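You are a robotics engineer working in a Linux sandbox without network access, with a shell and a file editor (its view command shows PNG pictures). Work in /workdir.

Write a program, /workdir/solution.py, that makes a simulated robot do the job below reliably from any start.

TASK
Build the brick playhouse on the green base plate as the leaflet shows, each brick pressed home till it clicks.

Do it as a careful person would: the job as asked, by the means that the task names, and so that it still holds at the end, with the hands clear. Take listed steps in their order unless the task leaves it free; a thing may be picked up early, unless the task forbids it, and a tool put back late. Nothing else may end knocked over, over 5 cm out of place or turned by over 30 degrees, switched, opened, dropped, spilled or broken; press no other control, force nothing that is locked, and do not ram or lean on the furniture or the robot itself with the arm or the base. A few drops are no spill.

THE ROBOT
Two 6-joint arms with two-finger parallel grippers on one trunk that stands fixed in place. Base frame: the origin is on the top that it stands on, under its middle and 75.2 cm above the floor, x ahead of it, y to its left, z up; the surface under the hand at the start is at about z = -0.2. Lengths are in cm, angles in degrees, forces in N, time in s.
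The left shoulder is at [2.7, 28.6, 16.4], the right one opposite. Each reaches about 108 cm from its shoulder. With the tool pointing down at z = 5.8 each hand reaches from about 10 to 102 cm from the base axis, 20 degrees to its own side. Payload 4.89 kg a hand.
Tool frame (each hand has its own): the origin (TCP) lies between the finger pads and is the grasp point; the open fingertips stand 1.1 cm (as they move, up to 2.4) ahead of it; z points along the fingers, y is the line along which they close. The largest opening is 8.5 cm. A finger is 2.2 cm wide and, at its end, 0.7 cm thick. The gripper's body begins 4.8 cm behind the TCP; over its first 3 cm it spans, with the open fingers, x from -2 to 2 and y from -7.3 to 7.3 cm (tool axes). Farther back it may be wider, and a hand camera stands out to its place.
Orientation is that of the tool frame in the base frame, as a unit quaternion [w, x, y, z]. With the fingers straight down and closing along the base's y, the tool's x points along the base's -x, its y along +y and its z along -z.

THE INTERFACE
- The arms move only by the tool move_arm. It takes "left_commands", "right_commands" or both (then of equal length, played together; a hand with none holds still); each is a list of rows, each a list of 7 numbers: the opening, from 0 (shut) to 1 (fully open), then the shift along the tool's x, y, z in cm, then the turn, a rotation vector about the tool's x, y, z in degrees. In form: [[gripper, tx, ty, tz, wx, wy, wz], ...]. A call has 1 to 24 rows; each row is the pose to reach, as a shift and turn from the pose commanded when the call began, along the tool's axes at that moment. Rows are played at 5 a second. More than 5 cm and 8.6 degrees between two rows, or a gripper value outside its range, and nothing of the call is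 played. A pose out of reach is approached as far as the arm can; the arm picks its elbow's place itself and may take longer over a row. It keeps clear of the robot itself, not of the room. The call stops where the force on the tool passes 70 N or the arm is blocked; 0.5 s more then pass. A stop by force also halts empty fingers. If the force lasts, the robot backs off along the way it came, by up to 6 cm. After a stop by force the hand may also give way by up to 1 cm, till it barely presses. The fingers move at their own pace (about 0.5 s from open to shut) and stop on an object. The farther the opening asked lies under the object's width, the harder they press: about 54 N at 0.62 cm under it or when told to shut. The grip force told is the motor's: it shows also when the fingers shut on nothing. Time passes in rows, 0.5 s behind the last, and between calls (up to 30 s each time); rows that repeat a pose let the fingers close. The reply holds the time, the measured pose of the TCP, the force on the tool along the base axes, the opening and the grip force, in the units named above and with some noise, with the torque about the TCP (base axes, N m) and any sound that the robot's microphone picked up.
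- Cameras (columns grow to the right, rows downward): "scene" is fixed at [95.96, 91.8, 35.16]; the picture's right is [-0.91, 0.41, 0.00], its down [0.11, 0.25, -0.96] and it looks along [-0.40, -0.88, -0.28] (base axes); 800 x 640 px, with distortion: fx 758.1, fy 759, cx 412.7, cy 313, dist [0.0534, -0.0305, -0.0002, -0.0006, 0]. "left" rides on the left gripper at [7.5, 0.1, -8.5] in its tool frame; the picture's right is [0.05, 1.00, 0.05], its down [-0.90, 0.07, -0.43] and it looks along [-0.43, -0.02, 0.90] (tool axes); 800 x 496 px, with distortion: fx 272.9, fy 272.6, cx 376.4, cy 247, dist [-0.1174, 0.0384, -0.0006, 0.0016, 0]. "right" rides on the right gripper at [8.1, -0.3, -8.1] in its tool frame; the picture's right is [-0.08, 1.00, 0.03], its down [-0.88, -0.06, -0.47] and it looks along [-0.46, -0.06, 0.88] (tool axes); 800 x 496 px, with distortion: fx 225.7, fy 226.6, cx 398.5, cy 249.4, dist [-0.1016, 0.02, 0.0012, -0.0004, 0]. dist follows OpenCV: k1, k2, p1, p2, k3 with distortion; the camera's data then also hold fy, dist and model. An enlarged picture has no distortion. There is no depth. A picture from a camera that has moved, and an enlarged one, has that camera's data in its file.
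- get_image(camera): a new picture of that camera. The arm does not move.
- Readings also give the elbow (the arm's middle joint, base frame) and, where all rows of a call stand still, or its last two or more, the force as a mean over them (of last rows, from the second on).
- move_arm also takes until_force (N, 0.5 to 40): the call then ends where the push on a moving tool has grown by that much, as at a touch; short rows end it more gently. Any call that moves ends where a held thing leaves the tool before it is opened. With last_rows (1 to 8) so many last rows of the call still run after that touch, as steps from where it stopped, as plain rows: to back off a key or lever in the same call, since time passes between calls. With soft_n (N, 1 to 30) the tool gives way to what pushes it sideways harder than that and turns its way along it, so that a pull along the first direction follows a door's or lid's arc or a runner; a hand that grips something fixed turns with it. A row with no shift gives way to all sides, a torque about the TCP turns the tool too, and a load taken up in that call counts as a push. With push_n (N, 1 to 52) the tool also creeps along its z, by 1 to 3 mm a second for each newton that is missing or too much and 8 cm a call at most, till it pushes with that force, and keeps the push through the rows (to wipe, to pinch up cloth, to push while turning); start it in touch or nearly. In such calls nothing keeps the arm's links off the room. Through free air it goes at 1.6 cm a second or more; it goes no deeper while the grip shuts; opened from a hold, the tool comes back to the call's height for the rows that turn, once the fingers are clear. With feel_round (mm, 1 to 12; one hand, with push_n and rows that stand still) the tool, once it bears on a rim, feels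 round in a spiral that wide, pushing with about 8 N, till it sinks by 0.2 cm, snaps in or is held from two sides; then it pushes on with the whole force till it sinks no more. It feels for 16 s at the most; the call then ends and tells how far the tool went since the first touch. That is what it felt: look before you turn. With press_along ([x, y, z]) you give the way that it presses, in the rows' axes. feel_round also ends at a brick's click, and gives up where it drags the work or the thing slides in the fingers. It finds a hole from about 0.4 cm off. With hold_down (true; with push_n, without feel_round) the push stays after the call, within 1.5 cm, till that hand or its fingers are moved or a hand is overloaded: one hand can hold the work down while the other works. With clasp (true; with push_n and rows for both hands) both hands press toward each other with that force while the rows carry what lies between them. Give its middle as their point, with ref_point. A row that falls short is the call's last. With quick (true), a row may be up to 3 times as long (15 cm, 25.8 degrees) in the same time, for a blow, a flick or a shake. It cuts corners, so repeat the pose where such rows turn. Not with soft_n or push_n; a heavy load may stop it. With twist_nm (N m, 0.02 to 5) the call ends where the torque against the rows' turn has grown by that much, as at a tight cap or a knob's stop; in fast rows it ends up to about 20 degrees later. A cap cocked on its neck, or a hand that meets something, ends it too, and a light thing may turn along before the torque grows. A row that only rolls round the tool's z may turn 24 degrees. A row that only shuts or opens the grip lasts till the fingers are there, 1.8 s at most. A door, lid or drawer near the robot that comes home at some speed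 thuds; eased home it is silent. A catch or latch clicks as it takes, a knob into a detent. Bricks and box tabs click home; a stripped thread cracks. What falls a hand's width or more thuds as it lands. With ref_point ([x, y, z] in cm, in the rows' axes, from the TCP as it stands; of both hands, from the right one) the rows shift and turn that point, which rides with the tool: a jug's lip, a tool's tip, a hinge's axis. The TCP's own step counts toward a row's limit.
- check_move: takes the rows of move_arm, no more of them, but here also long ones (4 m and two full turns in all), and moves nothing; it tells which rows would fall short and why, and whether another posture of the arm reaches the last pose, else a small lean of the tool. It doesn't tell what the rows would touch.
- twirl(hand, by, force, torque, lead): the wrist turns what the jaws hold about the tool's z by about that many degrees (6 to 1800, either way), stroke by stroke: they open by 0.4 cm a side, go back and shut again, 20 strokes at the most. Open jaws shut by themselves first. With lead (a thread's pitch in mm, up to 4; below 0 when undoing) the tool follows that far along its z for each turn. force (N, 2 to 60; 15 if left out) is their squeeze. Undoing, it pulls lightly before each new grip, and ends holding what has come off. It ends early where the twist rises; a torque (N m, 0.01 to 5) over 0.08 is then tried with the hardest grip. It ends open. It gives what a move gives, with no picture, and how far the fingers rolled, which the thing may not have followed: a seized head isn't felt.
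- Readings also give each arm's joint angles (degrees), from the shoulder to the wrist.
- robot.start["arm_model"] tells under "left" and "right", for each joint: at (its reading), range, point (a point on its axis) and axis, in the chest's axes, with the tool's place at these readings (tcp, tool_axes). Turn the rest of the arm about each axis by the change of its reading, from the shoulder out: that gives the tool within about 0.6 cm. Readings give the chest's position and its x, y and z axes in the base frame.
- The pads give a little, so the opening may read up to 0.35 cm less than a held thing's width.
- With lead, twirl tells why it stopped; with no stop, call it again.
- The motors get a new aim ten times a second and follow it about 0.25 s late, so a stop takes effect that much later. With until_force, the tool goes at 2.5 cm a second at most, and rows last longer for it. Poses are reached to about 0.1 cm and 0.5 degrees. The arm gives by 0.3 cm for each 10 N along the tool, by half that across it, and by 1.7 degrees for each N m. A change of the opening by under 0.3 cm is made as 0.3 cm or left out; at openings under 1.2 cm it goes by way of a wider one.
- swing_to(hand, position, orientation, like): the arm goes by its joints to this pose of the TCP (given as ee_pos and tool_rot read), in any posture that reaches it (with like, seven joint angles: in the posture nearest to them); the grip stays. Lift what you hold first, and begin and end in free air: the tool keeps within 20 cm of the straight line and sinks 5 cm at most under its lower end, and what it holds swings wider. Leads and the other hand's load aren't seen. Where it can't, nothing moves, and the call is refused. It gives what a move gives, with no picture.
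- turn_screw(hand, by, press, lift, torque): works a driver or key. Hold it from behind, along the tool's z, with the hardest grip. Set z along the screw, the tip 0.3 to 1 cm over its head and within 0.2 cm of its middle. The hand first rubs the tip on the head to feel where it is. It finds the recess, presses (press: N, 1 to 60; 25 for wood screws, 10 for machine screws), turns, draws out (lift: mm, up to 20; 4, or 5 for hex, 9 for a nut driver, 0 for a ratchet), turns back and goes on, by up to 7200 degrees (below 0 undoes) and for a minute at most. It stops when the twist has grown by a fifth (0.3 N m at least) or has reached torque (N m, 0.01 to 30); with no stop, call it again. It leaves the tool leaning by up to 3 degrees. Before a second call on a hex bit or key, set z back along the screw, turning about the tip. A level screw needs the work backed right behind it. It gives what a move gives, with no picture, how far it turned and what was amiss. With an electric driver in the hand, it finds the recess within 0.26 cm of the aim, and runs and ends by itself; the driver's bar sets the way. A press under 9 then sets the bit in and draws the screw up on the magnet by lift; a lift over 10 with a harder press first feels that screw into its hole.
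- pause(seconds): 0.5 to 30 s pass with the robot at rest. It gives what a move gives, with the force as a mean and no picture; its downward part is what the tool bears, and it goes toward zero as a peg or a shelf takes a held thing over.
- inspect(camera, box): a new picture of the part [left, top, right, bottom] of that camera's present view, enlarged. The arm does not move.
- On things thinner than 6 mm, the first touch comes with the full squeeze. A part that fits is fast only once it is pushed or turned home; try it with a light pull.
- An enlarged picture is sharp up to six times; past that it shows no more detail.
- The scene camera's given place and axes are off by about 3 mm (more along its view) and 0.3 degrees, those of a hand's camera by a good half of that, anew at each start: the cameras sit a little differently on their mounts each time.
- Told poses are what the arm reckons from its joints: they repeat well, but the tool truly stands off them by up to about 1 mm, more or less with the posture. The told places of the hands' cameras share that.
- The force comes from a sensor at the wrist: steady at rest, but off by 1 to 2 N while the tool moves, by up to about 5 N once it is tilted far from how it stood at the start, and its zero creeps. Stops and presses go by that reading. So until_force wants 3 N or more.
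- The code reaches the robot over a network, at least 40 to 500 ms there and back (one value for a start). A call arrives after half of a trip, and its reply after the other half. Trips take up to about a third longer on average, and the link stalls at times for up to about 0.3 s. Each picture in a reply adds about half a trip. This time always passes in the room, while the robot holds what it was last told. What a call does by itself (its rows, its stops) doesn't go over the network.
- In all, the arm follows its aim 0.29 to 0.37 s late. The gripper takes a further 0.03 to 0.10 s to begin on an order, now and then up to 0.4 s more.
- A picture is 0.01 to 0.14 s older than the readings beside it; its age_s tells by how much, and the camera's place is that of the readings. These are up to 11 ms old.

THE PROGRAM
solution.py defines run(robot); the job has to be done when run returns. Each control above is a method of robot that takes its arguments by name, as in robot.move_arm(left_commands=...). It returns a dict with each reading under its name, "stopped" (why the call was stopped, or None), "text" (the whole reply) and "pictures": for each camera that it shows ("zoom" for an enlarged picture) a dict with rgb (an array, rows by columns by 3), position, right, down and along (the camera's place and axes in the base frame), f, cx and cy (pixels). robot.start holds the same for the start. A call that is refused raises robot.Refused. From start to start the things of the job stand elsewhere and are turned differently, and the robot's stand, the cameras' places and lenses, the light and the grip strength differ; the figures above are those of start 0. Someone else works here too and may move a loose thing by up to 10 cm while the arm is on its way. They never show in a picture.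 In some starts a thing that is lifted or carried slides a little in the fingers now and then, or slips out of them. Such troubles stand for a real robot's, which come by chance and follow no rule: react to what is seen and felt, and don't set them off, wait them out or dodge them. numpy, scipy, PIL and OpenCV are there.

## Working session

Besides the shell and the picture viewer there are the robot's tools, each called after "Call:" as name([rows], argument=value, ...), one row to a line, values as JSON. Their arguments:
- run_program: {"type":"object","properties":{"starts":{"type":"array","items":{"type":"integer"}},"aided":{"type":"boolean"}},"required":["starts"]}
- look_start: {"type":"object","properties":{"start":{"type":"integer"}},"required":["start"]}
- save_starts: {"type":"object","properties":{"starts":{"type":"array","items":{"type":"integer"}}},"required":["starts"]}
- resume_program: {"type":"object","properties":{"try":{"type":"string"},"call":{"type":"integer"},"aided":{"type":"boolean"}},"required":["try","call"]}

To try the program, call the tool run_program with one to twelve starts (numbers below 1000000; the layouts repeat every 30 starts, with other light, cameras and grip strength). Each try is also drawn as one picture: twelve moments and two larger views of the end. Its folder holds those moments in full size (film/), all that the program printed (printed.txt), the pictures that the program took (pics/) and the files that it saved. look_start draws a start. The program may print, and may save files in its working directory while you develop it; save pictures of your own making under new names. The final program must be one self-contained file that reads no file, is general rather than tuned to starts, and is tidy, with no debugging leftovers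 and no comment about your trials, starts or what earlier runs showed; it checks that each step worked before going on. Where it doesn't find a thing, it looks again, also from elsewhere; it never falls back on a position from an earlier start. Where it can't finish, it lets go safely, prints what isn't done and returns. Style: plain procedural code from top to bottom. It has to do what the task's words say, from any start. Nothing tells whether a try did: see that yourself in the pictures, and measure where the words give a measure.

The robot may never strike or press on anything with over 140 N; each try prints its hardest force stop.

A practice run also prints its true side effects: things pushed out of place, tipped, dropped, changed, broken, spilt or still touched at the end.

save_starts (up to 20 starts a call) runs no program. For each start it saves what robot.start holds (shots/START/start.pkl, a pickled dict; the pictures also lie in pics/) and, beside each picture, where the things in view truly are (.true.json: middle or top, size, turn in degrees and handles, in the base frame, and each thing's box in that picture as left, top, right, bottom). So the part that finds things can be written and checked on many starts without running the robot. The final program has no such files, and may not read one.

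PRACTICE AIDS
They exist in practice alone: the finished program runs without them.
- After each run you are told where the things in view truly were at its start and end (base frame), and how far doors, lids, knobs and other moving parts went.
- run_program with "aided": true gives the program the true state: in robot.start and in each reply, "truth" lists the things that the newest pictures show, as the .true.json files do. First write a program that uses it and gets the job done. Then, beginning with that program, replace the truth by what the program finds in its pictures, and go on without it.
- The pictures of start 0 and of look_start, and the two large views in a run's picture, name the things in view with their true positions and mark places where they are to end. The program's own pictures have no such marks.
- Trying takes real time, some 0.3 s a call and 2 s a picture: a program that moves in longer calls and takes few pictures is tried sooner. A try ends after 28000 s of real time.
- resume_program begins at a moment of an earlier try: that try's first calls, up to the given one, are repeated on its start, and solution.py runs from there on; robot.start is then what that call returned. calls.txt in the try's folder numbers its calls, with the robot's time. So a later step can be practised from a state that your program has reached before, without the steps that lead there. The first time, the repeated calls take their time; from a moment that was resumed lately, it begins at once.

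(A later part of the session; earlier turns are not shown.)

Call:
run_program(starts=[1])

```text
start 1: the program ran to its end; ended at 176 s after 98 calls; force stops 0; side effects: none; picture: runs/010_start1/film.png
truly, at the start (base frame, cm): green base plate middle [50.9, 2.3, 0.0], turned 21.0 degrees; brown two-by-four brick middle [51.0, 47.7, 1.5], turned 8.0 degrees; brown two-by-four brick middle [50.4, -24.4, 1.5], turned -72.0 degrees; brown two-by-four brick middle [66.7, 41.4, 1.5], turned 3.0 degrees; white one-by-two window frame middle [70.0, -39.2, 2.4], turned 99.0 degrees; yellow two-by-four brick middle [49.3, -34.9, 1.5], turned -87.0 degrees; yellow two-by-four brick middle [63.9, 50.2, 1.5], turned 48.0 degrees; yellow two-by-two brick middle [58.3, 35.9, 1.5], turned -99.0 degrees; yellow two-by-two brick middle [48.5, -16.0, 1.5], turned -134.0 degrees; yellow two-by-four brick middle [43.5, -23.9, 1.5], turned 164.0 degrees; yellow two-by-four brick middle [56.1, 28.1, 1.5], turned -67.0 degrees; yellow two-by-six brick middle [43.5, 25.9, 1.5], turned -11.0 degrees; red three-by-three sloped brick middle [62.2, -14.0, 1.5], turned 122.0 degrees; red three-by-three sloped brick middle [56.4, -27.9, 1.5], turned 164.0 degrees; red three-by-three sloped brick middle [40.8, -33.9, 1.5], turned 49.0 degrees; red three-by-three sloped brick middle [57.1, -20.7, 1.5], turned 151.0 degrees
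truly, at the end (base frame, cm): green base plate middle [50.9, 2.3, 0.0], turned 21.0 degrees; brown two-by-four brick middle [51.0, 47.7, 1.5], turned 8.0 degrees; brown two-by-four brick middle [50.4, -24.4, 1.5], turned -72.0 degrees; brown two-by-four brick middle [66.7, 41.4, 1.5], turned 3.0 degrees; white one-by-two window frame middle [70.0, -39.2, 2.4], turned 99.0 degrees; yellow two-by-four brick middle [49.3, -34.9, 1.5], turned -87.0 degrees; yellow two-by-four brick middle [63.9, 50.2, 1.5], turned 48.0 degrees; yellow two-by-two brick middle [58.3, 35.9, 1.5], turned -99.0 degrees; yellow two-by-two brick middle [48.5, -16.0, 1.5], turned -134.0 degrees; yellow two-by-four brick middle [43.5, -23.9, 1.5], turned 164.0 degrees; yellow two-by-four brick middle [56.1, 28.1, 1.5], turned -67.0 degrees; yellow two-by-six brick middle [43.5, 25.9, 1.5], turned -11.0 degrees; red three-by-three sloped brick middle [62.2, -14.0, 1.5], turned 122.0 degrees; red three-by-three sloped brick middle [56.4, -27.9, 1.5], turned 164.0 degrees; red three-by-three sloped brick middle [40.8, -33.9, 1.5], turned 49.0 degrees; red three-by-three sloped brick middle [57.1, -20.7, 1.5], turned 151.0 degrees
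Not done: the brown 2x4 of step 2.
Not done: the brown 2x4 of step 2.
Not done: the brown 2x4 of step 2.
Not done: the window of step 3.
Not done: the yellow 2x4 of step 4.
Not done: the yellow 2x4 of step 4.
Not done: the yellow 2x2 of step 4.
Not done: the yellow 2x2 of step 4.
Not done: the yellow 2x4 of step 5.
Not done: the yellow 2x4 of step 5.
Not done: the yellow 2x6 of step 6.
Not done: the roof slope of step 7.
Not done: the roof slope of step 7.
Not done: the roof slope of step 8.
Not done: the roof slope of step 8.
Not done: the grey 2x2 of step 8.
Not done: the blue 2x2 of step 9.
Not done: the blue 2x2 of step 9.
Not done: the light blue 2x6 of step 10.
built 0 real 185
```

```bash
cd /workdir; R=$(ls -d runs/*|tail -1); ls $R; wc $(find $R -name log.txt); cut -c1-190 $(find $R -name log.txt) | head -60
```

```text
calls.txt
film
film.png
log.txt
pics
printed.txt
solution.py
states.pkl
  9  36 252 runs/010_start1/log.txt
[11]  find_plate = False   
[22]  find_plate = False   
[33]  find_plate = False   
[43]  find_plate = False   
[55]  find_plate = False   
[65]  find_plate = False   
[75]  find_plate = False   
[86]  find_plate = False   
[97]  find_plate = False   
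```

```bash
cd /workdir && wc -l src/* dev/*.py && cat src/a_head.py
```

```text
  189 src/a_head.py
  229 src/b_vision.py
  160 src/c_motion.py
  199 src/d_find.py
  306 src/e_task.py
   16 dev/build.py
   20 dev/common.py
   69 dev/debug_tail.py
   32 dev/leafall.py
   33 dev/lib0.py
   15 dev/montage.py
   31 dev/rect_leaf.py
   15 dev/t1.py
   11 dev/t2.py
   13 dev/t3.py
   12 dev/t4.py
   16 dev/t5.py
   84 dev/vis.py
 1450 total
"""Builds the brick playhouse of the leaflet on the green base plate.

Lengths are in cm and angles in degrees. A pose is a 4 x 4 matrix. A brick's own frame lies in
the middle of its underside, with x along its rows of studs and z up.
"""
import cv2
import numpy as np
from scipy.ndimage import gaussian_filter1d
from scipy.optimize import least_squares
from scipy.sparse.csgraph import connected_components
from scipy.spatial.transform import Rotation

PITCH, LAYER, PLATE_HEIGHT, EAVE_HEIGHT = 1.6, 1.92, 0.64, 0.35
STUD_HEIGHT, STUD_RADIUS, HOLE_RADIUS = 0.44, 0.465, 0.287

# Each kind: its colour, studs along x and y, and its height without the studs.
KINDS = {
    "base plate": ("green", 12, 8, PLATE_HEIGHT),
    "brown 2x4": ("brown", 4, 2, LAYER),
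    "window": ("grey", 2, 1, 2 * LAYER),
    "yellow 2x2": ("yellow", 2, 2, LAYER),
    "yellow 2x4": ("yellow", 4, 2, LAYER),
    "yellow 2x6": ("yellow", 6, 2, LAYER),
    "roof slope": ("red", 3, 3, LAYER),
    "grey 2x2": ("grey", 2, 2, LAYER),
    "blue 2x2": ("blue", 2, 2, LAYER),
    "light blue 2x6": ("blue", 6, 2, LAYER),
}

# The leaflet: step, kind, the brick's middle in studs from the plate's corner, layer and turn.
LEAFLET = [
    (2, "brown 2x4", 3, 6, 0, 0),
    (2, "brown 2x4", 1, 3, 0, 90),
    (2, "brown 2x4", 5, 3, 0, 90),
    (3, "window", 3, 6.5, 1, 0),
    (4, "yellow 2x4", 1, 5, 1, 90),
    (4, "yellow 2x4", 5, 5, 1, 90),
    (4, "yellow 2x2", 1, 2, 1, 0),
    (4, "yellow 2x2", 5, 2, 1, 0),
    (5, "yellow 2x4", 1, 5, 2, 90),
    (5, "yellow 2x4", 5, 5, 2, 90),
    (6, "yellow 2x6", 3, 2, 2, 0),
    (7, "roof slope", 1.5, 5.5, 3, -90),
    (7, "roof slope", 4.5, 5.5, 3, 90),
    (8, "roof slope", 1.5, 2.5, 3, -90),
    (8, "roof slope", 4.5, 2.5, 3, 90),
    (8, "grey 2x2", 3, 6, 4, 0),
    (9, "blue 2x2", 11, 2, 0, 0),
    (9, "blue 2x2", 11, 6, 0, 0),
    (10, "light blue 2x6", 11, 4, 1, 90),
]


# ---------------------------------------------------------------- geometry

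def shift(x=0.0, y=0.0, z=0.0):
    pose = np.eye(4)
    pose[:3, 3] = x, y, z
    return pose


def turn(x=0.0, y=0.0, z=0.0):
    pose = np.eye(4)
    pose[:3, :3] = Rotation.from_rotvec([x, y, z], degrees=True).as_matrix()
    return pose


def inverse(pose):
    return np.linalg.inv(pose)


def carry(pose, points):
    """The points of a frame, seen from outside it."""
    return np.asarray(points, float) @ pose[:3, :3].T + pose[:3, 3]


def turn_of(pose):
    return Rotation.from_matrix(pose[:3, :3]).as_rotvec(degrees=True)


def yaw_of(pose):
    return np.degrees(np.arctan2(pose[1, 0] - pose[0, 1], pose[0, 0] + pose[1, 1]))


def tilt_of(pose):
    return np.degrees(np.arccos(np.clip(pose[2, 2], -1, 1)))


def wrap(angle):
    return (angle + 180) % 360 - 180


def length(vectors):
    return np.linalg.norm(vectors, axis=-1)


def unit(vectors):
    return vectors / (length(vectors)[..., None] + 1e-9)


def mesh(xs, ys, zs):
    return np.stack(np.meshgrid(xs, ys, zs, indexing="ij"), -1).reshape(-1, 3).astype(float)


def size_of(kind):
    _, along, across, height = KINDS[kind]
    return np.array([along * PITCH - 0.02, across * PITCH - 0.02, height])


def corners_of(kind, margin=0.0):
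    x, y, z = size_of(kind) * [0.5, 0.5, 1] + [margin, margin, STUD_HEIGHT]
    return mesh([-x, x], [-y, y], [0, z])


def stud_grid(along, across, z):
    return mesh((np.arange(along) - (along - 1) / 2) * PITCH,
                (np.arange(across) - (across - 1) / 2) * PITCH, [z])


def studs_of(kind):
    """The middles of the studs' tops. A roof slope has one row, at its high side."""
    _, along, across, height = KINDS[kind]
    studs = stud_grid(along, across, height + STUD_HEIGHT)
    return studs[studs[:, 1] > 1] if kind == "roof slope" else studs


def rims(studs):
    """Samples of the rims of the studs' holes: point, tangent, two face normals, outward way."""
    angles = np.arange(16) * np.pi / 8
    out = np.tile(np.c_[np.cos(angles), np.sin(angles), 0 * angles], (len(studs), 1))
    up = 0 * out + [0, 0, 1]
    points = np.repeat(studs, 16, 0) + HOLE_RADIUS * out
    return np.stack([points, np.cross(up, out), up, up, out], 1)


def outline(kind):
    """Samples of a brick's straight edges, like those of rims but with no outward way."""
    x, y, z = size_of(kind) * [0.5, 0.5, 1]
    top = [(y - PITCH, z), (-y, EAVE_HEIGHT)] if kind == "roof slope" else [(-y, z)]
    section = np.array([(0, *corner) for corner in [(-y, 0), (y, 0), (y, z)] + top])
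    following = np.roll(section, -1, 0)
    end = np.array([1.0, 0, 0])
    normals = unit(np.cross(following - section, end))
    edges = []
    for k, (a, b) in enumerate(zip(section, following)):
        if normals[k - 1] @ normals[k] < 0.8:
            edges.append((a - x * end, a + x * end, normals[k - 1], normals[k]))
        edges += [(a + x * way, b + x * way, normals[k], way) for way in (end, -end)]
    return np.array([(a + unit(b - a) * s, unit(b - a), first, second, 0 * a)
                     for a, b, first, second in edges
                     for s in np.arange(0.2, length(b - a) - 0.15, 0.2)])


def edges_of(kind):
    return np.concatenate([rims(studs_of(kind)), outline(kind)])


def gaps_to(points, kind, pose):
    """How far each point is outside a brick and its studs (below 0: inside)."""
    local = carry(inverse(pose), points)
    x, y, z = size_of(kind) * [0.5, 0.5, 1]
    top = np.interp(local[..., 1], [-y, y - PITCH], [EAVE_HEIGHT, z]) if kind == "roof slope" else z
    body = np.maximum.reduce([abs(local[..., 0]) - x, abs(local[..., 1]) - y,
                              local[..., 2] - top, -local[..., 2]])
    beside = length(local[..., None, :2] - studs_of(kind)[:, :2]).min(-1) - STUD_RADIUS
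    return np.minimum(body, np.maximum(beside, abs(local[..., 2] - z) - STUD_HEIGHT))


def top_of(kind, pose):
    return carry(pose, corners_of(kind))[:, 2].max()


def foot_of(kind, pose):
    return carry(pose, corners_of(kind))[:, 2].min()


def overlap(kind, pose, other_kind, other_pose):
    x, y, _ = size_of(kind) / 2 - 0.5
    inside = mesh(np.linspace(-x, x, 7), np.linspace(-y, y, 3), [0.6])
    return gaps_to(carry(pose, inside), other_kind, other_pose).min() < 0


def hidden_by(points, eye, kind, pose):
    """Whether a brick lies between each point and the eye."""
    start, end = carry(inverse(pose), points), carry(inverse(pose), eye)
    box = size_of(kind) * [[-0.5, -0.5, 0], [0.5, 0.5, 1]]
    crossings = (box[:, None] - start) / (end - start + 1e-9)
    return crossings.max(0).min(1) > np.maximum(crossings.min(0).max(1), 0.005)
```

```bash
cd /workdir && cat src/b_vision.py
```

```text
# ---------------------------------------------------------------- pictures

def camera_pose(picture):
    pose = shift(*picture["position"])
    axes = np.array([picture["right"], picture["down"], picture["along"]], float).T
    pose[:3, :3] = Rotation.from_matrix(axes).as_matrix()
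    return pose


def make_view(picture, pose):
    return {"pose": pose, "rgb": picture["rgb"], "dist": picture.get("dist"),
            "log": np.log(picture["rgb"].astype(np.float32) + 20),
            "grey": np.log(picture["rgb"].astype(np.float32).sum(2) + 30),
            "focal": np.array([picture["f"], picture.get("fy", picture["f"])]),
            "centre": np.array([picture["cx"], picture["cy"]])}


def project(view, points):
    local = carry(inverse(view["pose"]), points)
    flat = local[..., :2] / np.maximum(local[..., 2:], 0.5)
    if view["dist"] is not None:
        square = np.minimum((flat ** 2).sum(-1, keepdims=True), 2.5)
        flat = flat * (1 + square * (view["dist"][0] + square * view["dist"][1]))
    return flat * view["focal"] + view["centre"]


def in_view(view, points, border=4):
    pixels = project(view, points)
    limit = np.array(view["rgb"].shape[1::-1]) - 1 - border
    return ((pixels >= border) & (pixels <= limit)).all(-1)


def sample(view, layer, points):
    """The picture's values at a table (rows by columns) of points."""
    return cv2.remap(view[layer], project(view, points).astype(np.float32), None,
                     cv2.INTER_LINEAR, borderMode=cv2.BORDER_REPLICATE)


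def level_points(view, height, step):
    """A table of points that covers what the view shows of a level plane."""
    rows, columns = view["rgb"].shape[:2]
    eye = view["pose"][:3, 3]
    rays = (mesh([0, columns], [0, rows], [1]) - [*view["centre"], 0]) / [*view["focal"], 1]
    rays = rays @ view["pose"][:3, :3].T
    spread = np.clip(rays * (height - eye[2]) / np.minimum(rays[:, 2:], -0.2), -30, 30)
    low, high = eye + spread.min(0), eye + spread.max(0) + step
    xs, ys = np.arange(low[0], high[0], step), np.arange(low[1], high[1], step)
    return np.stack(np.broadcast_arrays(xs[None], ys[:, None], height), -1)


def find_studs(view, height):
    """The dark round holes of studs, as points on the level plane at this height."""
    step = 0.05
    points = level_points(view, height, step)
    flat = cv2.GaussianBlur(sample(view, "grey", points), (0, 0), 0.7)
    slope_y, slope_x = np.gradient(flat)
    strength, direction = np.hypot(slope_x, slope_y), np.arctan2(slope_y, slope_x)
    strength = strength / (strength + 0.004)
    xs, ys = np.meshgrid(*[np.arange(-9, 10, dtype=np.float32)] * 2)
    ring = np.exp(-0.5 * ((np.hypot(xs, ys) - HOLE_RADIUS / step) / 0.6) ** 2)
    ring, outward = ring / ring.sum(), np.arctan2(ys, xs)
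    score = sum(weight * cv2.filter2D(strength * wave(n * direction), -1, ring * wave(n * outward))
                for n, weight in ((1, 0.4), (2, 0.4), (3, 0.2)) for wave in (np.cos, np.sin))
    studs = points[(score == cv2.dilate(score, np.ones((33, 33)))) & (score > 0.6)]
    return studs[in_view(view, studs)]


def stud_colours(view, studs):
    angles = np.arange(12) * np.pi / 6
    ring = 0.38 * np.c_[np.cos(angles), np.sin(angles), 0 * angles]
    return np.median(sample(view, "rgb", studs[:, None] + ring), 1) + 1.0


def colour_name(rgb):
    red, green, blue = rgb
    if max(rgb) - min(rgb) < 0.25 * max(rgb):
        return "grey"
    if blue >= max(red, green):
        return "blue"
    if green > 1.25 * red:
        return "green"
    hue = (green - blue) / max(red - blue, 1)
    return "red" if hue < 0.27 else "brown" if hue < 0.66 else "yellow"


# ---------------------------------------------------------------- fitting shapes to pictures

def visible_edges(edges, view, pose):
    """The edge samples that face the camera: point, tangent, way across, and whether on a rim."""
    points = carry(pose, edges[:, 0])
    tangent, first, second, out = (edges[:, k] @ pose[:3, :3].T for k in range(1, 5))
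    sight = unit(view["pose"][:3, 3] - points)
    is_rim = length(out) > 0.5
    across = np.where(is_rim[:, None], out, unit(np.cross(tangent, sight)))
    seen = np.maximum((first * sight).sum(1), (second * sight).sum(1)) > 0.15
    seen &= in_view(view, points)
    return points[seen], tangent[seen], across[seen], is_rim[seen]


def contrast(edges, view, pose):
    """A quick measure, up to 1, of how well a shape at this pose meets the picture's edges."""
    points, _, across, is_rim = visible_edges(edges, view, pose)
    if not len(points):
        return 0.0
    pairs = points[:, None] + across[:, None] * [[-0.08], [0.08]]
    brighter = np.diff(sample(view, "grey", pairs), axis=1)[:, 0]
    other = length(np.diff(sample(view, "log", pairs), axis=1)[:, 0])
    return np.where(is_rim, np.tanh(brighter / 0.1), np.tanh(other / 0.4)).mean()


def match_edges(edges, view, pose, span):
    """For each sample, the nearest strong edge of the picture as one equation for the pose."""
    points, tangent, across, is_rim = visible_edges(edges, view, pose)
    if not len(points):
        return np.zeros((0, 7)), np.zeros(0), is_rim, is_rim
    step = max(span / 10, 0.01)
    offsets = np.arange(-round(span / step) - 3, round(span / step) + 4) * step
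    lines = points[:, None] + across[:, None] * offsets[:, None]
    brighter = gaussian_filter1d(sample(view, "grey", lines), 1.5, axis=1, order=1)
    other = length(gaussian_filter1d(sample(view, "log", lines), 1.5, axis=1, order=1)) / 2
    strength = np.where(is_rim[:, None], brighter, other) / step
    before, here, after = strength[:, 2:-4], strength[:, 3:-3], strength[:, 4:-2]
    peaks = (here > before) & (here >= after) & (here > 0.5)
    best = (peaks * np.sqrt(abs(here)) * np.exp(-(offsets[3:-3] / span) ** 2)).argmax(1)
    before, here, after, found = (a[np.arange(len(best)), best] for a in (before, here, after, peaks))
    fine = np.clip((before - after) / np.minimum(before - 2 * here + after, -1e-9) / 2, -0.5, 0.5)
    observed = points + across * (offsets[best + 3] + fine * step)[:, None]
    normal = unit(np.cross(tangent, observed - view["pose"][:3, 3]))
    widening = is_rim * (normal * across).sum(1)
    slopes = np.c_[normal, np.cross(points - pose[:3, 3], normal), widening]
    return slopes, (normal * (observed - points)).sum(1), found, is_rim


def fit(edges, view, pose, spans=(0.2, 0.14, 0.1, 0.07, 0.05)):
    """Draws a shape onto the picture's edges.

    Returns its pose and, for the samples on rims and on straight edges, whether they are met.
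    """
    for span in spans:
        slopes, misses, found, is_rim = match_edges(edges, view, pose, span)
        change = np.zeros(7)
        for width in span * np.array([1, 0.7, 0.5, 0.4, 0.3, 0.3]):
            weights = found * np.where(is_rim, 1, 0.4)
            weights = weights / (1 + ((slopes @ change - misses) / width) ** 2) ** 2
            stiffness = slopes.T @ (slopes * weights[:, None]) + np.diag([0.01] * 3 + [0.1] * 3 + [5])
            change = np.linalg.solve(stiffness, slopes.T @ (weights * misses))
        spot = pose[:3, 3]
        pose = shift(*(spot + change[:3])) @ turn(*np.degrees(change[3:6])) @ shift(*-spot) @ pose
    met = found & (abs(slopes @ change - misses) < 0.035)
    return pose, met[is_rim], met[~is_rim]


def share(met):
    return met.sum() / max(len(met), 1)


def fit_brick(kind, view, guesses, tries=3):
    """The best fit of a brick that grows from the most promising guesses at its pose."""
    edges = edges_of(kind)
    guesses = sorted(guesses, key=lambda guess: -contrast(edges, view, guess))
    fits = [fit(edges, view, guess) for guess in guesses[:tries]]
    pose, on_rims, on_lines = max(fits, key=lambda f: share(f[1]) + share(f[2]))
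    return {"kind": kind, "pose": pose, "quality": (share(on_rims) + share(on_lines)) / 2}


def likeness(own, seen):
    """Step and origin (complex numbers) for which seen = step * own + origin fits best."""
    return np.linalg.lstsq(np.c_[own, np.ones(len(own))], seen, rcond=None)[0]


def lattice(studs):
    """Numbers studs by column and row. Returns those that keep to one grid, and their numbers."""
    spots = studs[:, 0] + 1j * studs[:, 1]
    steps = (spots[:, None] - spots).ravel()
    steps = steps[abs(abs(steps) - PITCH) < 0.36]
    step = np.median(abs(steps)) * np.exp(1j * np.angle((steps ** 4).sum()) / 4)
    origin = spots[np.argmin(abs(spots - spots.mean()))]
    for reach in (2.5, 5, 20):
        exact = (spots - origin) / step
        numbers = np.round(exact)
        kept = (abs(exact - numbers) < 0.3) & (abs(exact) < reach)
        if len(set(numbers[kept])) > 1:
            step, origin = likeness(numbers[kept], spots[kept])
    numbers = numbers[kept]
    if np.ptp(numbers.imag) > np.ptp(numbers.real):
        numbers = numbers * 1j
    return studs[kept], numbers - numbers.real.min() - 1j * numbers.imag.min()


def pose_from_studs(view, seen, own, lean=(0, 0)):
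    """The pose, with this lean, that brings a brick's own studs onto the sight lines to the seen ones."""
    frame = shift(*view["pose"][:3, 3]) @ turn(*lean)
    rays = carry(inverse(frame), seen)
    step, origin = likeness(own[:, 0] + 1j * own[:, 1], (rays[:, 0] + 1j * rays[:, 1]) / -rays[:, 2])
    spot = np.array([origin.real, origin.imag, -1]) / abs(step) - [0, 0, own[0, 2]]
    return frame @ shift(*spot) @ turn(z=np.degrees(np.angle(step)))


def stud_groups(view, height):
    """The sets of like-coloured studs that stand one pitch apart."""
    studs = find_studs(view, height)
    if len(studs) < 2:
        return []
    colours = stud_colours(view, studs)
    tints = unit(colours)
    joined = abs(length(studs[:, None] - studs) - PITCH) < 0.33
    count, labels = connected_components(joined & (length(tints[:, None] - tints) < 0.3))
    return [(colour_name(np.median(colours[labels == k], 0)), *lattice(studs[labels == k]))
            for k in range(count) if (labels == k).sum() > 1]


def recognise(view, colour, studs, numbers):
    """The brick that a set of studs belongs to, or None."""
    for kind in KINDS:
        own = studs_of(kind)
        extent = np.round(np.ptp(own[:, :2], axis=0) / PITCH)
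        if (KINDS[kind][0] == colour != "green" and len(studs) >= 0.7 * len(own)
                and (extent == [numbers.real.max(), numbers.imag.max()]).all()):
            steps = PITCH * np.c_[numbers.real, numbers.imag, 0 * numbers.real]
            leans = mesh(np.arange(-30, 31, 6), np.arange(-30, 31, 6), [0])
            fits = [fit_brick(kind, view, [pose_from_studs(view, studs, matched, lean)
                                           for lean in leans[length(leans) < 33]])
                    for matched in (own.min(0) + steps, own.max(0) - steps)]
            brick = max(fits, key=lambda candidate: candidate["quality"])
            whole = in_view(view, carry(brick["pose"], corners_of(kind, 1.0)[1::2])).all()
            return brick if whole and brick["quality"] > 0.6 else None
    return None
```

```bash
cd /workdir && cat src/c_motion.py src/d_find.py
```

```text
# ---------------------------------------------------------------- the arms
# A hand's frame is its tool frame turned upright: z points from the fingertips to the wrist and
# the camera rides on the side of -x.

HANDS = {"left": 1, "right": -1}
UPRIGHT = np.diag([-1.0, 1.0, -1.0, 1.0])
FULL_GAP, ARM_OFFSET, ARM_REACH = 8.52, 13.3, 84.0
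ROW_SHIFT, ROW_TURN, HIGH = 4.8, 8.0, 29.0

# What is known of the robot and the room; run() fills it.
world = {}


def tip_length(gap):
    """How far the fingertips stand ahead of the tool's origin at this opening."""
    return np.interp(gap, [0, 1.6, 3.2, 4.8, 6.4, 7.4, 8.5], [2.42, 2.45, 2.36, 2.17, 1.83, 1.52, 1.1])


def measured(hand):
    w, x, y, z = world["reading"][hand + "_tool_rot"]
    pose = shift(*world["reading"][hand + "_ee_pos"])
    pose[:3, :3] = Rotation.from_quat([x, y, z, w]).as_matrix()
    return pose @ UPRIGHT


def finger_gap(hand):
    return world["reading"][hand + "_finger_gap"]


def arm_heading(hand, pose):
    x, y = pose[:2, 3] - world[hand]["foot"]
    aside = np.arcsin(ARM_OFFSET / max(np.hypot(x, y), ARM_OFFSET))
    return np.degrees(np.arctan2(y, x) + HANDS[hand] * aside)


def wrist_angle(hand, pose):
    return wrap(yaw_of(pose) - arm_heading(hand, pose))


def reachable(hand, pose):
    wrist = carry(pose, [0, 0, 24])
    return abs(wrist_angle(hand, pose)) < 170 and 25 < length(wrist[:2] - world[hand]["foot"]) < ARM_REACH


def path(hand, start, goal, step=ROW_SHIFT):
    """The poses of a straight way, turning to the side that the wrist allows."""
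    ends = []
    for pose in (start, goal):
        yaw = arm_heading(hand, pose) + wrist_angle(hand, pose)
        ends.append(np.r_[pose[:3, 3], turn_of(pose @ turn(z=-yaw)), yaw])
    change = ends[1] - ends[0]
    count = int(max(length(change[:3]) / step, length(change[3:]) / ROW_TURN)) + 1
    return [shift(*values[:3]) @ turn(*values[3:6]) @ turn(z=values[6])
            for values in np.linspace(*ends, count + 1)[1:]]


def play(paths, **options):
    """Takes the hands along their poses. Returns whether they got to the end unstopped."""
    count = max(map(len, paths.values()))
    for first in range(0, count, 21):
        parts = {hand: (poses + poses[-1:] * count)[first:min(first + 21, count)]
                 for hand, poses in paths.items()}
        commands = {}
        for hand, poses in parts.items():
            steps = [UPRIGHT @ inverse(world[hand]["aim"]) @ pose @ UPRIGHT for pose in poses]
            opening = min(world[hand]["gap"] / FULL_GAP, 1.0)
            commands[hand + "_commands"] = [np.r_[opening, step[:3, 3], turn_of(step)].tolist()
                                            for step in steps]
        reply = world["reading"] = world["robot"].move_arm(**commands, **options)
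        world["clicks"] += any(line.startswith("heard") and "click" in line
                               for line in reply["text"].splitlines())
        for hand, poses in parts.items():
            follow_aim(hand, poses, reply["stopped"])
        if reply["stopped"]:
            return False
    return True


def follow_aim(hand, poses, stopped):
    """Keeps track of the commanded pose, round which the measured one scatters a little."""
    now, aim = measured(hand), poses[-1]
    if stopped:
        way = [pose for start, goal in zip([world[hand]["aim"]] + poses, poses)
               for pose in path(hand, start, goal, 0.04)]
        aim = min(way, key=lambda pose: length(pose[:3, 3] - now[:3, 3]))
    error = inverse(aim) @ now
    trust = 1.0 if length(error[:3, 3]) > 0.25 or length(turn_of(error)) > 1.2 else 0.0 if stopped else 0.3
    world[hand]["aim"] = aim @ shift(*trust * error[:3, 3]) @ turn(*trust * turn_of(error))


def move(hand, *legs, **options):
    """Takes a hand along legs, each a goal and the length of the steps that lead to it."""
    poses = [world[hand]["aim"]]
    for goal, step in legs:
        poses += path(hand, poses[-1], goal, step)
    return play({hand: poses[1:]}, **options)


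def set_fingers(hand, gap):
    world[hand]["gap"] = gap
    play({hand: [world[hand]["aim"]] * 2})


def raised(pose, height):
    """The pose, lifted to this height if it lies lower."""
    return shift(z=max(height - pose[2, 3], 0)) @ pose


def standing_things():
    """Kind and pose of all that is known to stand on the table."""
    things = [(brick["kind"], brick["pose"]) for brick in world["loose"]]
    if world["plate"] is not None:
        things += [(kind, world["plate"] @ pose) for kind, pose in world["built"]]
    return things


def travel(hand, goal, hanging=4.2):
    """Takes a hand to a pose, with what hangs under it clear of all that stands on the way."""
    other, = set(HANDS) - {hand}
    park(other)
    start = world[hand]["aim"]
    way = np.linspace(start[:2, 3], goal[:2, 3], 20)
    tops = [top_of(*thing) for thing in standing_things() if length(way - thing[1][:2, 3]).min() < 14]
    height = max(tops + [world["table"] + 4]) + 2 + hanging
    poses = [pose for pose in (raised(start, height), raised(goal, height), goal)]
    legs = [(pose, ROW_SHIFT) for pose, last in zip(poses, [start] + poses) if not np.allclose(pose, last)]
    return not legs or move(hand, *legs)


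def park(hand):
    start, goal = world[hand]["aim"], shift(48, 52 * HANDS[hand], HIGH)
    if length(start[:3, 3] - goal[:3, 3]) > 1:
        move(hand, (raised(start, 20), ROW_SHIFT), (goal, ROW_SHIFT))


def look(hand, points):
    """An enlarged picture of these points from a hand's camera."""
    whole = dict(world[hand]["lens"], pose=measured(hand) @ world[hand]["mount"])
    size = np.array(whole["rgb"].shape[1::-1])
    pixels = project(whole, points)
    low = np.clip(pixels.min(0), 0, size - 40)
    high = np.clip(pixels.max(0), low + 40, size)
    reply = world["robot"].inspect(camera=hand, box=[int(side) for side in (*low, *high)])
    picture = reply["pictures"]["zoom"]
    return make_view(picture, camera_pose(picture) @ world[hand]["camera error"])


def look_down(hand, spot, height=HIGH, yaw=0.0, half=(12, 18)):
    """Takes an open hand over a spot and looks at the table round it."""
    world[hand]["gap"] = FULL_GAP
    frame = shift(*spot[:2]) @ turn(z=yaw)
    height = max(height, HIGH - 2.5 * max(spot[0] - 30, 0))
    travel(hand, frame @ shift(1, 0, height))
    return look(hand, carry(frame, mesh([-half[0], half[0]], [-half[1], half[1]], [2.5])))


def hand_for(spot):
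    return "left" if spot[1] > 0 else "right"


# ---------------------------------------------------------------- the plate

def hidden_by_hand(points, eye, hand):
    """Whether the fingers or their links lie between each point and the hand's camera."""
    gap = finger_gap(hand)
    frame = inverse(measured(hand) @ shift(z=-tip_length(gap)))
    start, end = carry(frame, points), carry(frame, eye)
    hidden = np.zeros(len(points), bool)
    for x in (-1.3, 1.3):
        part = (x - start[:, 0]) / (end[0] - start[:, 0] + 1e-9)
        _, y, z = (start + (end - start) * part[:, None]).T
        aside = abs(y) - gap / 2
        solid = (z > 0) & (aside > -0.1) & (aside < 1.6 + 2 * np.maximum(z - 3, 0)) | (z > 5.5)
        hidden |= solid & (part > 0) & (part < 1)
    return hidden


def house_edges(hand, view, plate, blockers=()):
    """The samples of the plate and of the studs built on it that the camera can see."""
    edges = np.concatenate([outline("base plate")]
                           + [rims(carry(pose, studs_of(kind))) for kind, pose in world["built"]])
    points, eye = carry(plate, edges[:, 0]), view["pose"][:3, 3]
    hidden = hidden_by_hand(points, eye, hand)
    for kind, pose in [(kind, plate @ pose) for kind, pose in world["built"][1:]] + list(blockers):
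        hidden |= hidden_by(points, eye, kind, pose)
    return edges[~hidden]


def fit_plate(hand, view, guess, blockers=()):
    """The plate's pose near a guess, or None if its studs or its rim aren't there."""
    edges = house_edges(hand, view, guess, blockers)
    steps = np.linspace(-0.3, 0.3, 5)
    guess = max((shift(*step) @ guess for step in mesh(steps, steps, [0])),
                key=lambda pose: contrast(edges[::3], view, pose))
    pose, on_rims, on_lines = fit(edges, view, guess)
    beyond = stud_grid(14, 10, PLATE_HEIGHT + STUD_HEIGHT)
    beyond = beyond[(abs(beyond[:, :2]) > size_of("base plate")[:2] / 2).any(1)]
    strays = sum(contrast(rims(stud[None]), view, pose) > 0.75 for stud in beyond
                 if in_view(view, carry(pose, stud), 20))
    good = on_rims.sum() > 100 and share(on_rims) > 0.5 and share(on_lines) > 0.3 and strays < 3
    return pose if good and tilt_of(pose) < 3 else None


def plate_studs(view):
    """The largest set of green studs in a view, with their numbers."""
    groups = [(studs, numbers) for colour, studs, numbers
              in stud_groups(view, world["table"] + PLATE_HEIGHT + STUD_HEIGHT)
              if colour == "green" and len(studs) >= 12]
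    return max(groups, key=lambda group: len(group[0]), default=([], []))


def spot_plate(hand, view, blockers=()):
    """The plate's pose wherever it lies in the view, or None."""
    studs, numbers = plate_studs(view)
    if not len(studs):
        return None
    corner, guesses = studs_of("base plate").min(0), []
    for quarter in (1, 1j, -1, -1j):
        cells = np.c_[(numbers * quarter).real, (numbers * quarter).imag, 0 * numbers.real]
        cells -= cells.min(0)
        for offset in mesh(np.arange(12 - cells[:, 0].max()), np.arange(8 - cells[:, 1].max()), [0]):
            guesses.append(pose_from_studs(view, studs, corner + PITCH * (cells + offset)))

    def merit(pose):
        moved = 0 if world["plate"] is None else length(carry(pose - world["plate"], [5, 0, 0]))
        return contrast(house_edges(hand, view, pose, blockers), view, pose) - 0.01 * min(moved, 1.5)

    return fit_plate(hand, view, max(guesses, key=merit), blockers) if guesses else None


def track_plate(hand, view, blockers=()):
    """Brings the plate's pose up to date. Returns whether the view shows it."""
    pose = fit_plate(hand, view, world["plate"], blockers)
    if pose is None:
        pose = spot_plate(hand, view, blockers)
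    if pose is not None:
        world["plate"] = pose
    return pose is not None


def find_plate(spot):
    """Looks down near a spot until the whole plate is in view."""
    hand, yaw = hand_for(spot), 0.0
    for _ in range(4):
        view = look_down(hand, spot, yaw=yaw)
        pose = spot_plate(hand, view)
        if pose is None:
            studs, _ = plate_studs(view)
            spot, yaw = studs.mean(0) if len(studs) else spot, wrap(2 * yaw + 90) / 2
        elif in_view(view, carry(pose, corners_of("base plate", 0.5))).all():
            world["plate"] = pose
            return True
        else:
            spot, yaw = pose[:3, 3], wrap(2 * yaw_of(pose) + 180) / 2
    return False


def calibrate(hand):
    """Finds how a hand's camera truly sits, from three looks at the bare plate and one touch."""
    world[hand]["camera error"] = np.eye(4)
    cameras, plates = [], []
    for yaw, aside in ((-100, -3), (100, 3), (0, 0)):
        view = look_down(hand, world["plate"][:3, 3] + [0, aside, 0], 19, yaw, (11, 12))
        pose = spot_plate(hand, view)
        if pose is None:
            return False
        world["plate"] = pose
        cameras.append(view["pose"])
        plates.append(inverse(view["pose"]) @ pose)
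    stud = shift(*carry(pose, [PITCH / 2, PITCH / 2, PLATE_HEIGHT + STUD_HEIGHT + tip_length(0)]))
    world[hand]["gap"] = 0.0
    move(hand, (shift(z=4) @ stud, 3), (shift(z=1.3) @ stud, 1))
    if move(hand, (shift(z=-0.9) @ stud, 0.11), until_force=4):
        return False
    table = measured(hand)[2, 3] - tip_length(0) - STUD_HEIGHT - PLATE_HEIGHT
    corners = corners_of("base plate")[1::2]

    def misses(values):
        error = shift(*values[:3]) @ turn(*values[3:6])
        plate = shift(*values[6:8], table) @ turn(z=values[8])
        return np.r_[np.ravel([carry(camera @ error @ seen - plate, corners)
                               for camera, seen in zip(cameras, plates)]), 0.1 * values[:6]]

    best = least_squares(misses, np.r_[np.zeros(6), pose[:2, 3], yaw_of(pose)])
    if abs(best.fun).max() > 0.2:
        return False
    world[hand]["camera error"] = shift(*best.x[:3]) @ turn(*best.x[3:6])
    world["plate"], world["table"] = shift(*best.x[6:8], table) @ turn(z=best.x[8]), table
    return True


def search_plate():
    """Looks for the plate where it was, then all along the middle of the table."""
    if world["plate"] is not None and find_plate(world["plate"][:3, 3]):
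        return True
    for spot in mesh([52, 40, 64], [1, -18, 18], [0]):
        studs, _ = plate_studs(look_down(hand_for(spot), spot))
        if len(studs) and find_plate(studs.mean(0)):
            return True
    return False


# ---------------------------------------------------------------- the loose bricks

def refit_brick(brick, view):
    steps = np.linspace(-0.3, 0.3, 5)
    return fit_brick(brick["kind"], view, [shift(*step) @ brick["pose"] for step in mesh(steps, steps, [0])], 1)


def note_bricks(view):
    """Brings the list of loose bricks up to date. Returns the spots of studs that it can't place."""
    seen, unexplained = [], []
    for brick in world["loose"]:
        if in_view(view, carry(brick["pose"], corners_of(brick["kind"]))).all():
            again = refit_brick(brick, view)
            if again["quality"] < 0.35:
                continue
            brick = again if again["quality"] > brick["quality"] - 0.05 else brick
        seen.append(brick)
    for group in stud_groups(view, world["table"] + 3.1):
        brick = recognise(view, *group)
        if brick and -0.6 < foot_of(brick["kind"], brick["pose"]) - world["table"] < 1.6:
            seen.append(brick)
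        elif group[0] != "green":
            unexplained.append(group[1].mean(0))
    world["loose"] = []
    for brick in sorted(seen, key=lambda b: -b["quality"] - 0.15 * np.log(len(studs_of(b["kind"])))):
        if not any(overlap(brick["kind"], brick["pose"], *thing) for thing in standing_things()):
            world["loose"].append(brick)
    return unexplained


def missing_kinds():
    needed = [entry[1] for entry in LEAFLET[len(world["built"]) - 1:]]
    found = [brick["kind"] for brick in world["loose"]]
    return {kind for kind in needed if found.count(kind) < needed.count(kind)}


def survey(offset=0.0):
    """Looks over both sides of the table and, while bricks are missing, its middle and all doubts."""
    doubts = []
    for hand in HANDS:
        world[hand]["gap"] = FULL_GAP
    play({hand: path(hand, world[hand]["aim"], raised(world[hand]["aim"], 20)) for hand in HANDS})
    xs = np.array([35, 47, 59, 71]) + offset
    for x, y in [(x, 44 + offset) for x in xs] + [(x, 22 + offset) for x in xs[::-1]]:
        play({hand: path(hand, world[hand]["aim"], shift(x + 1, side * y, HIGH))
              for hand, side in HANDS.items()})
        for hand, side in HANDS.items():
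            doubts += note_bricks(look(hand, mesh([x - 12, x + 12], [side * y - 18, side * y + 18], [2.5])))
    for spot in doubts:
        explained = any(gaps_to(spot, *thing) < 1.5 for thing in standing_things())
        if missing_kinds() and not explained and spot[0] > 27 and reachable(hand_for(spot), shift(*spot)):
            note_bricks(look_down(hand_for(spot), spot + [3, 0, 0], 20))
    for x in xs[::-1]:
        if missing_kinds():
            note_bricks(look_down("left", [min(x, 68), 1]))
```

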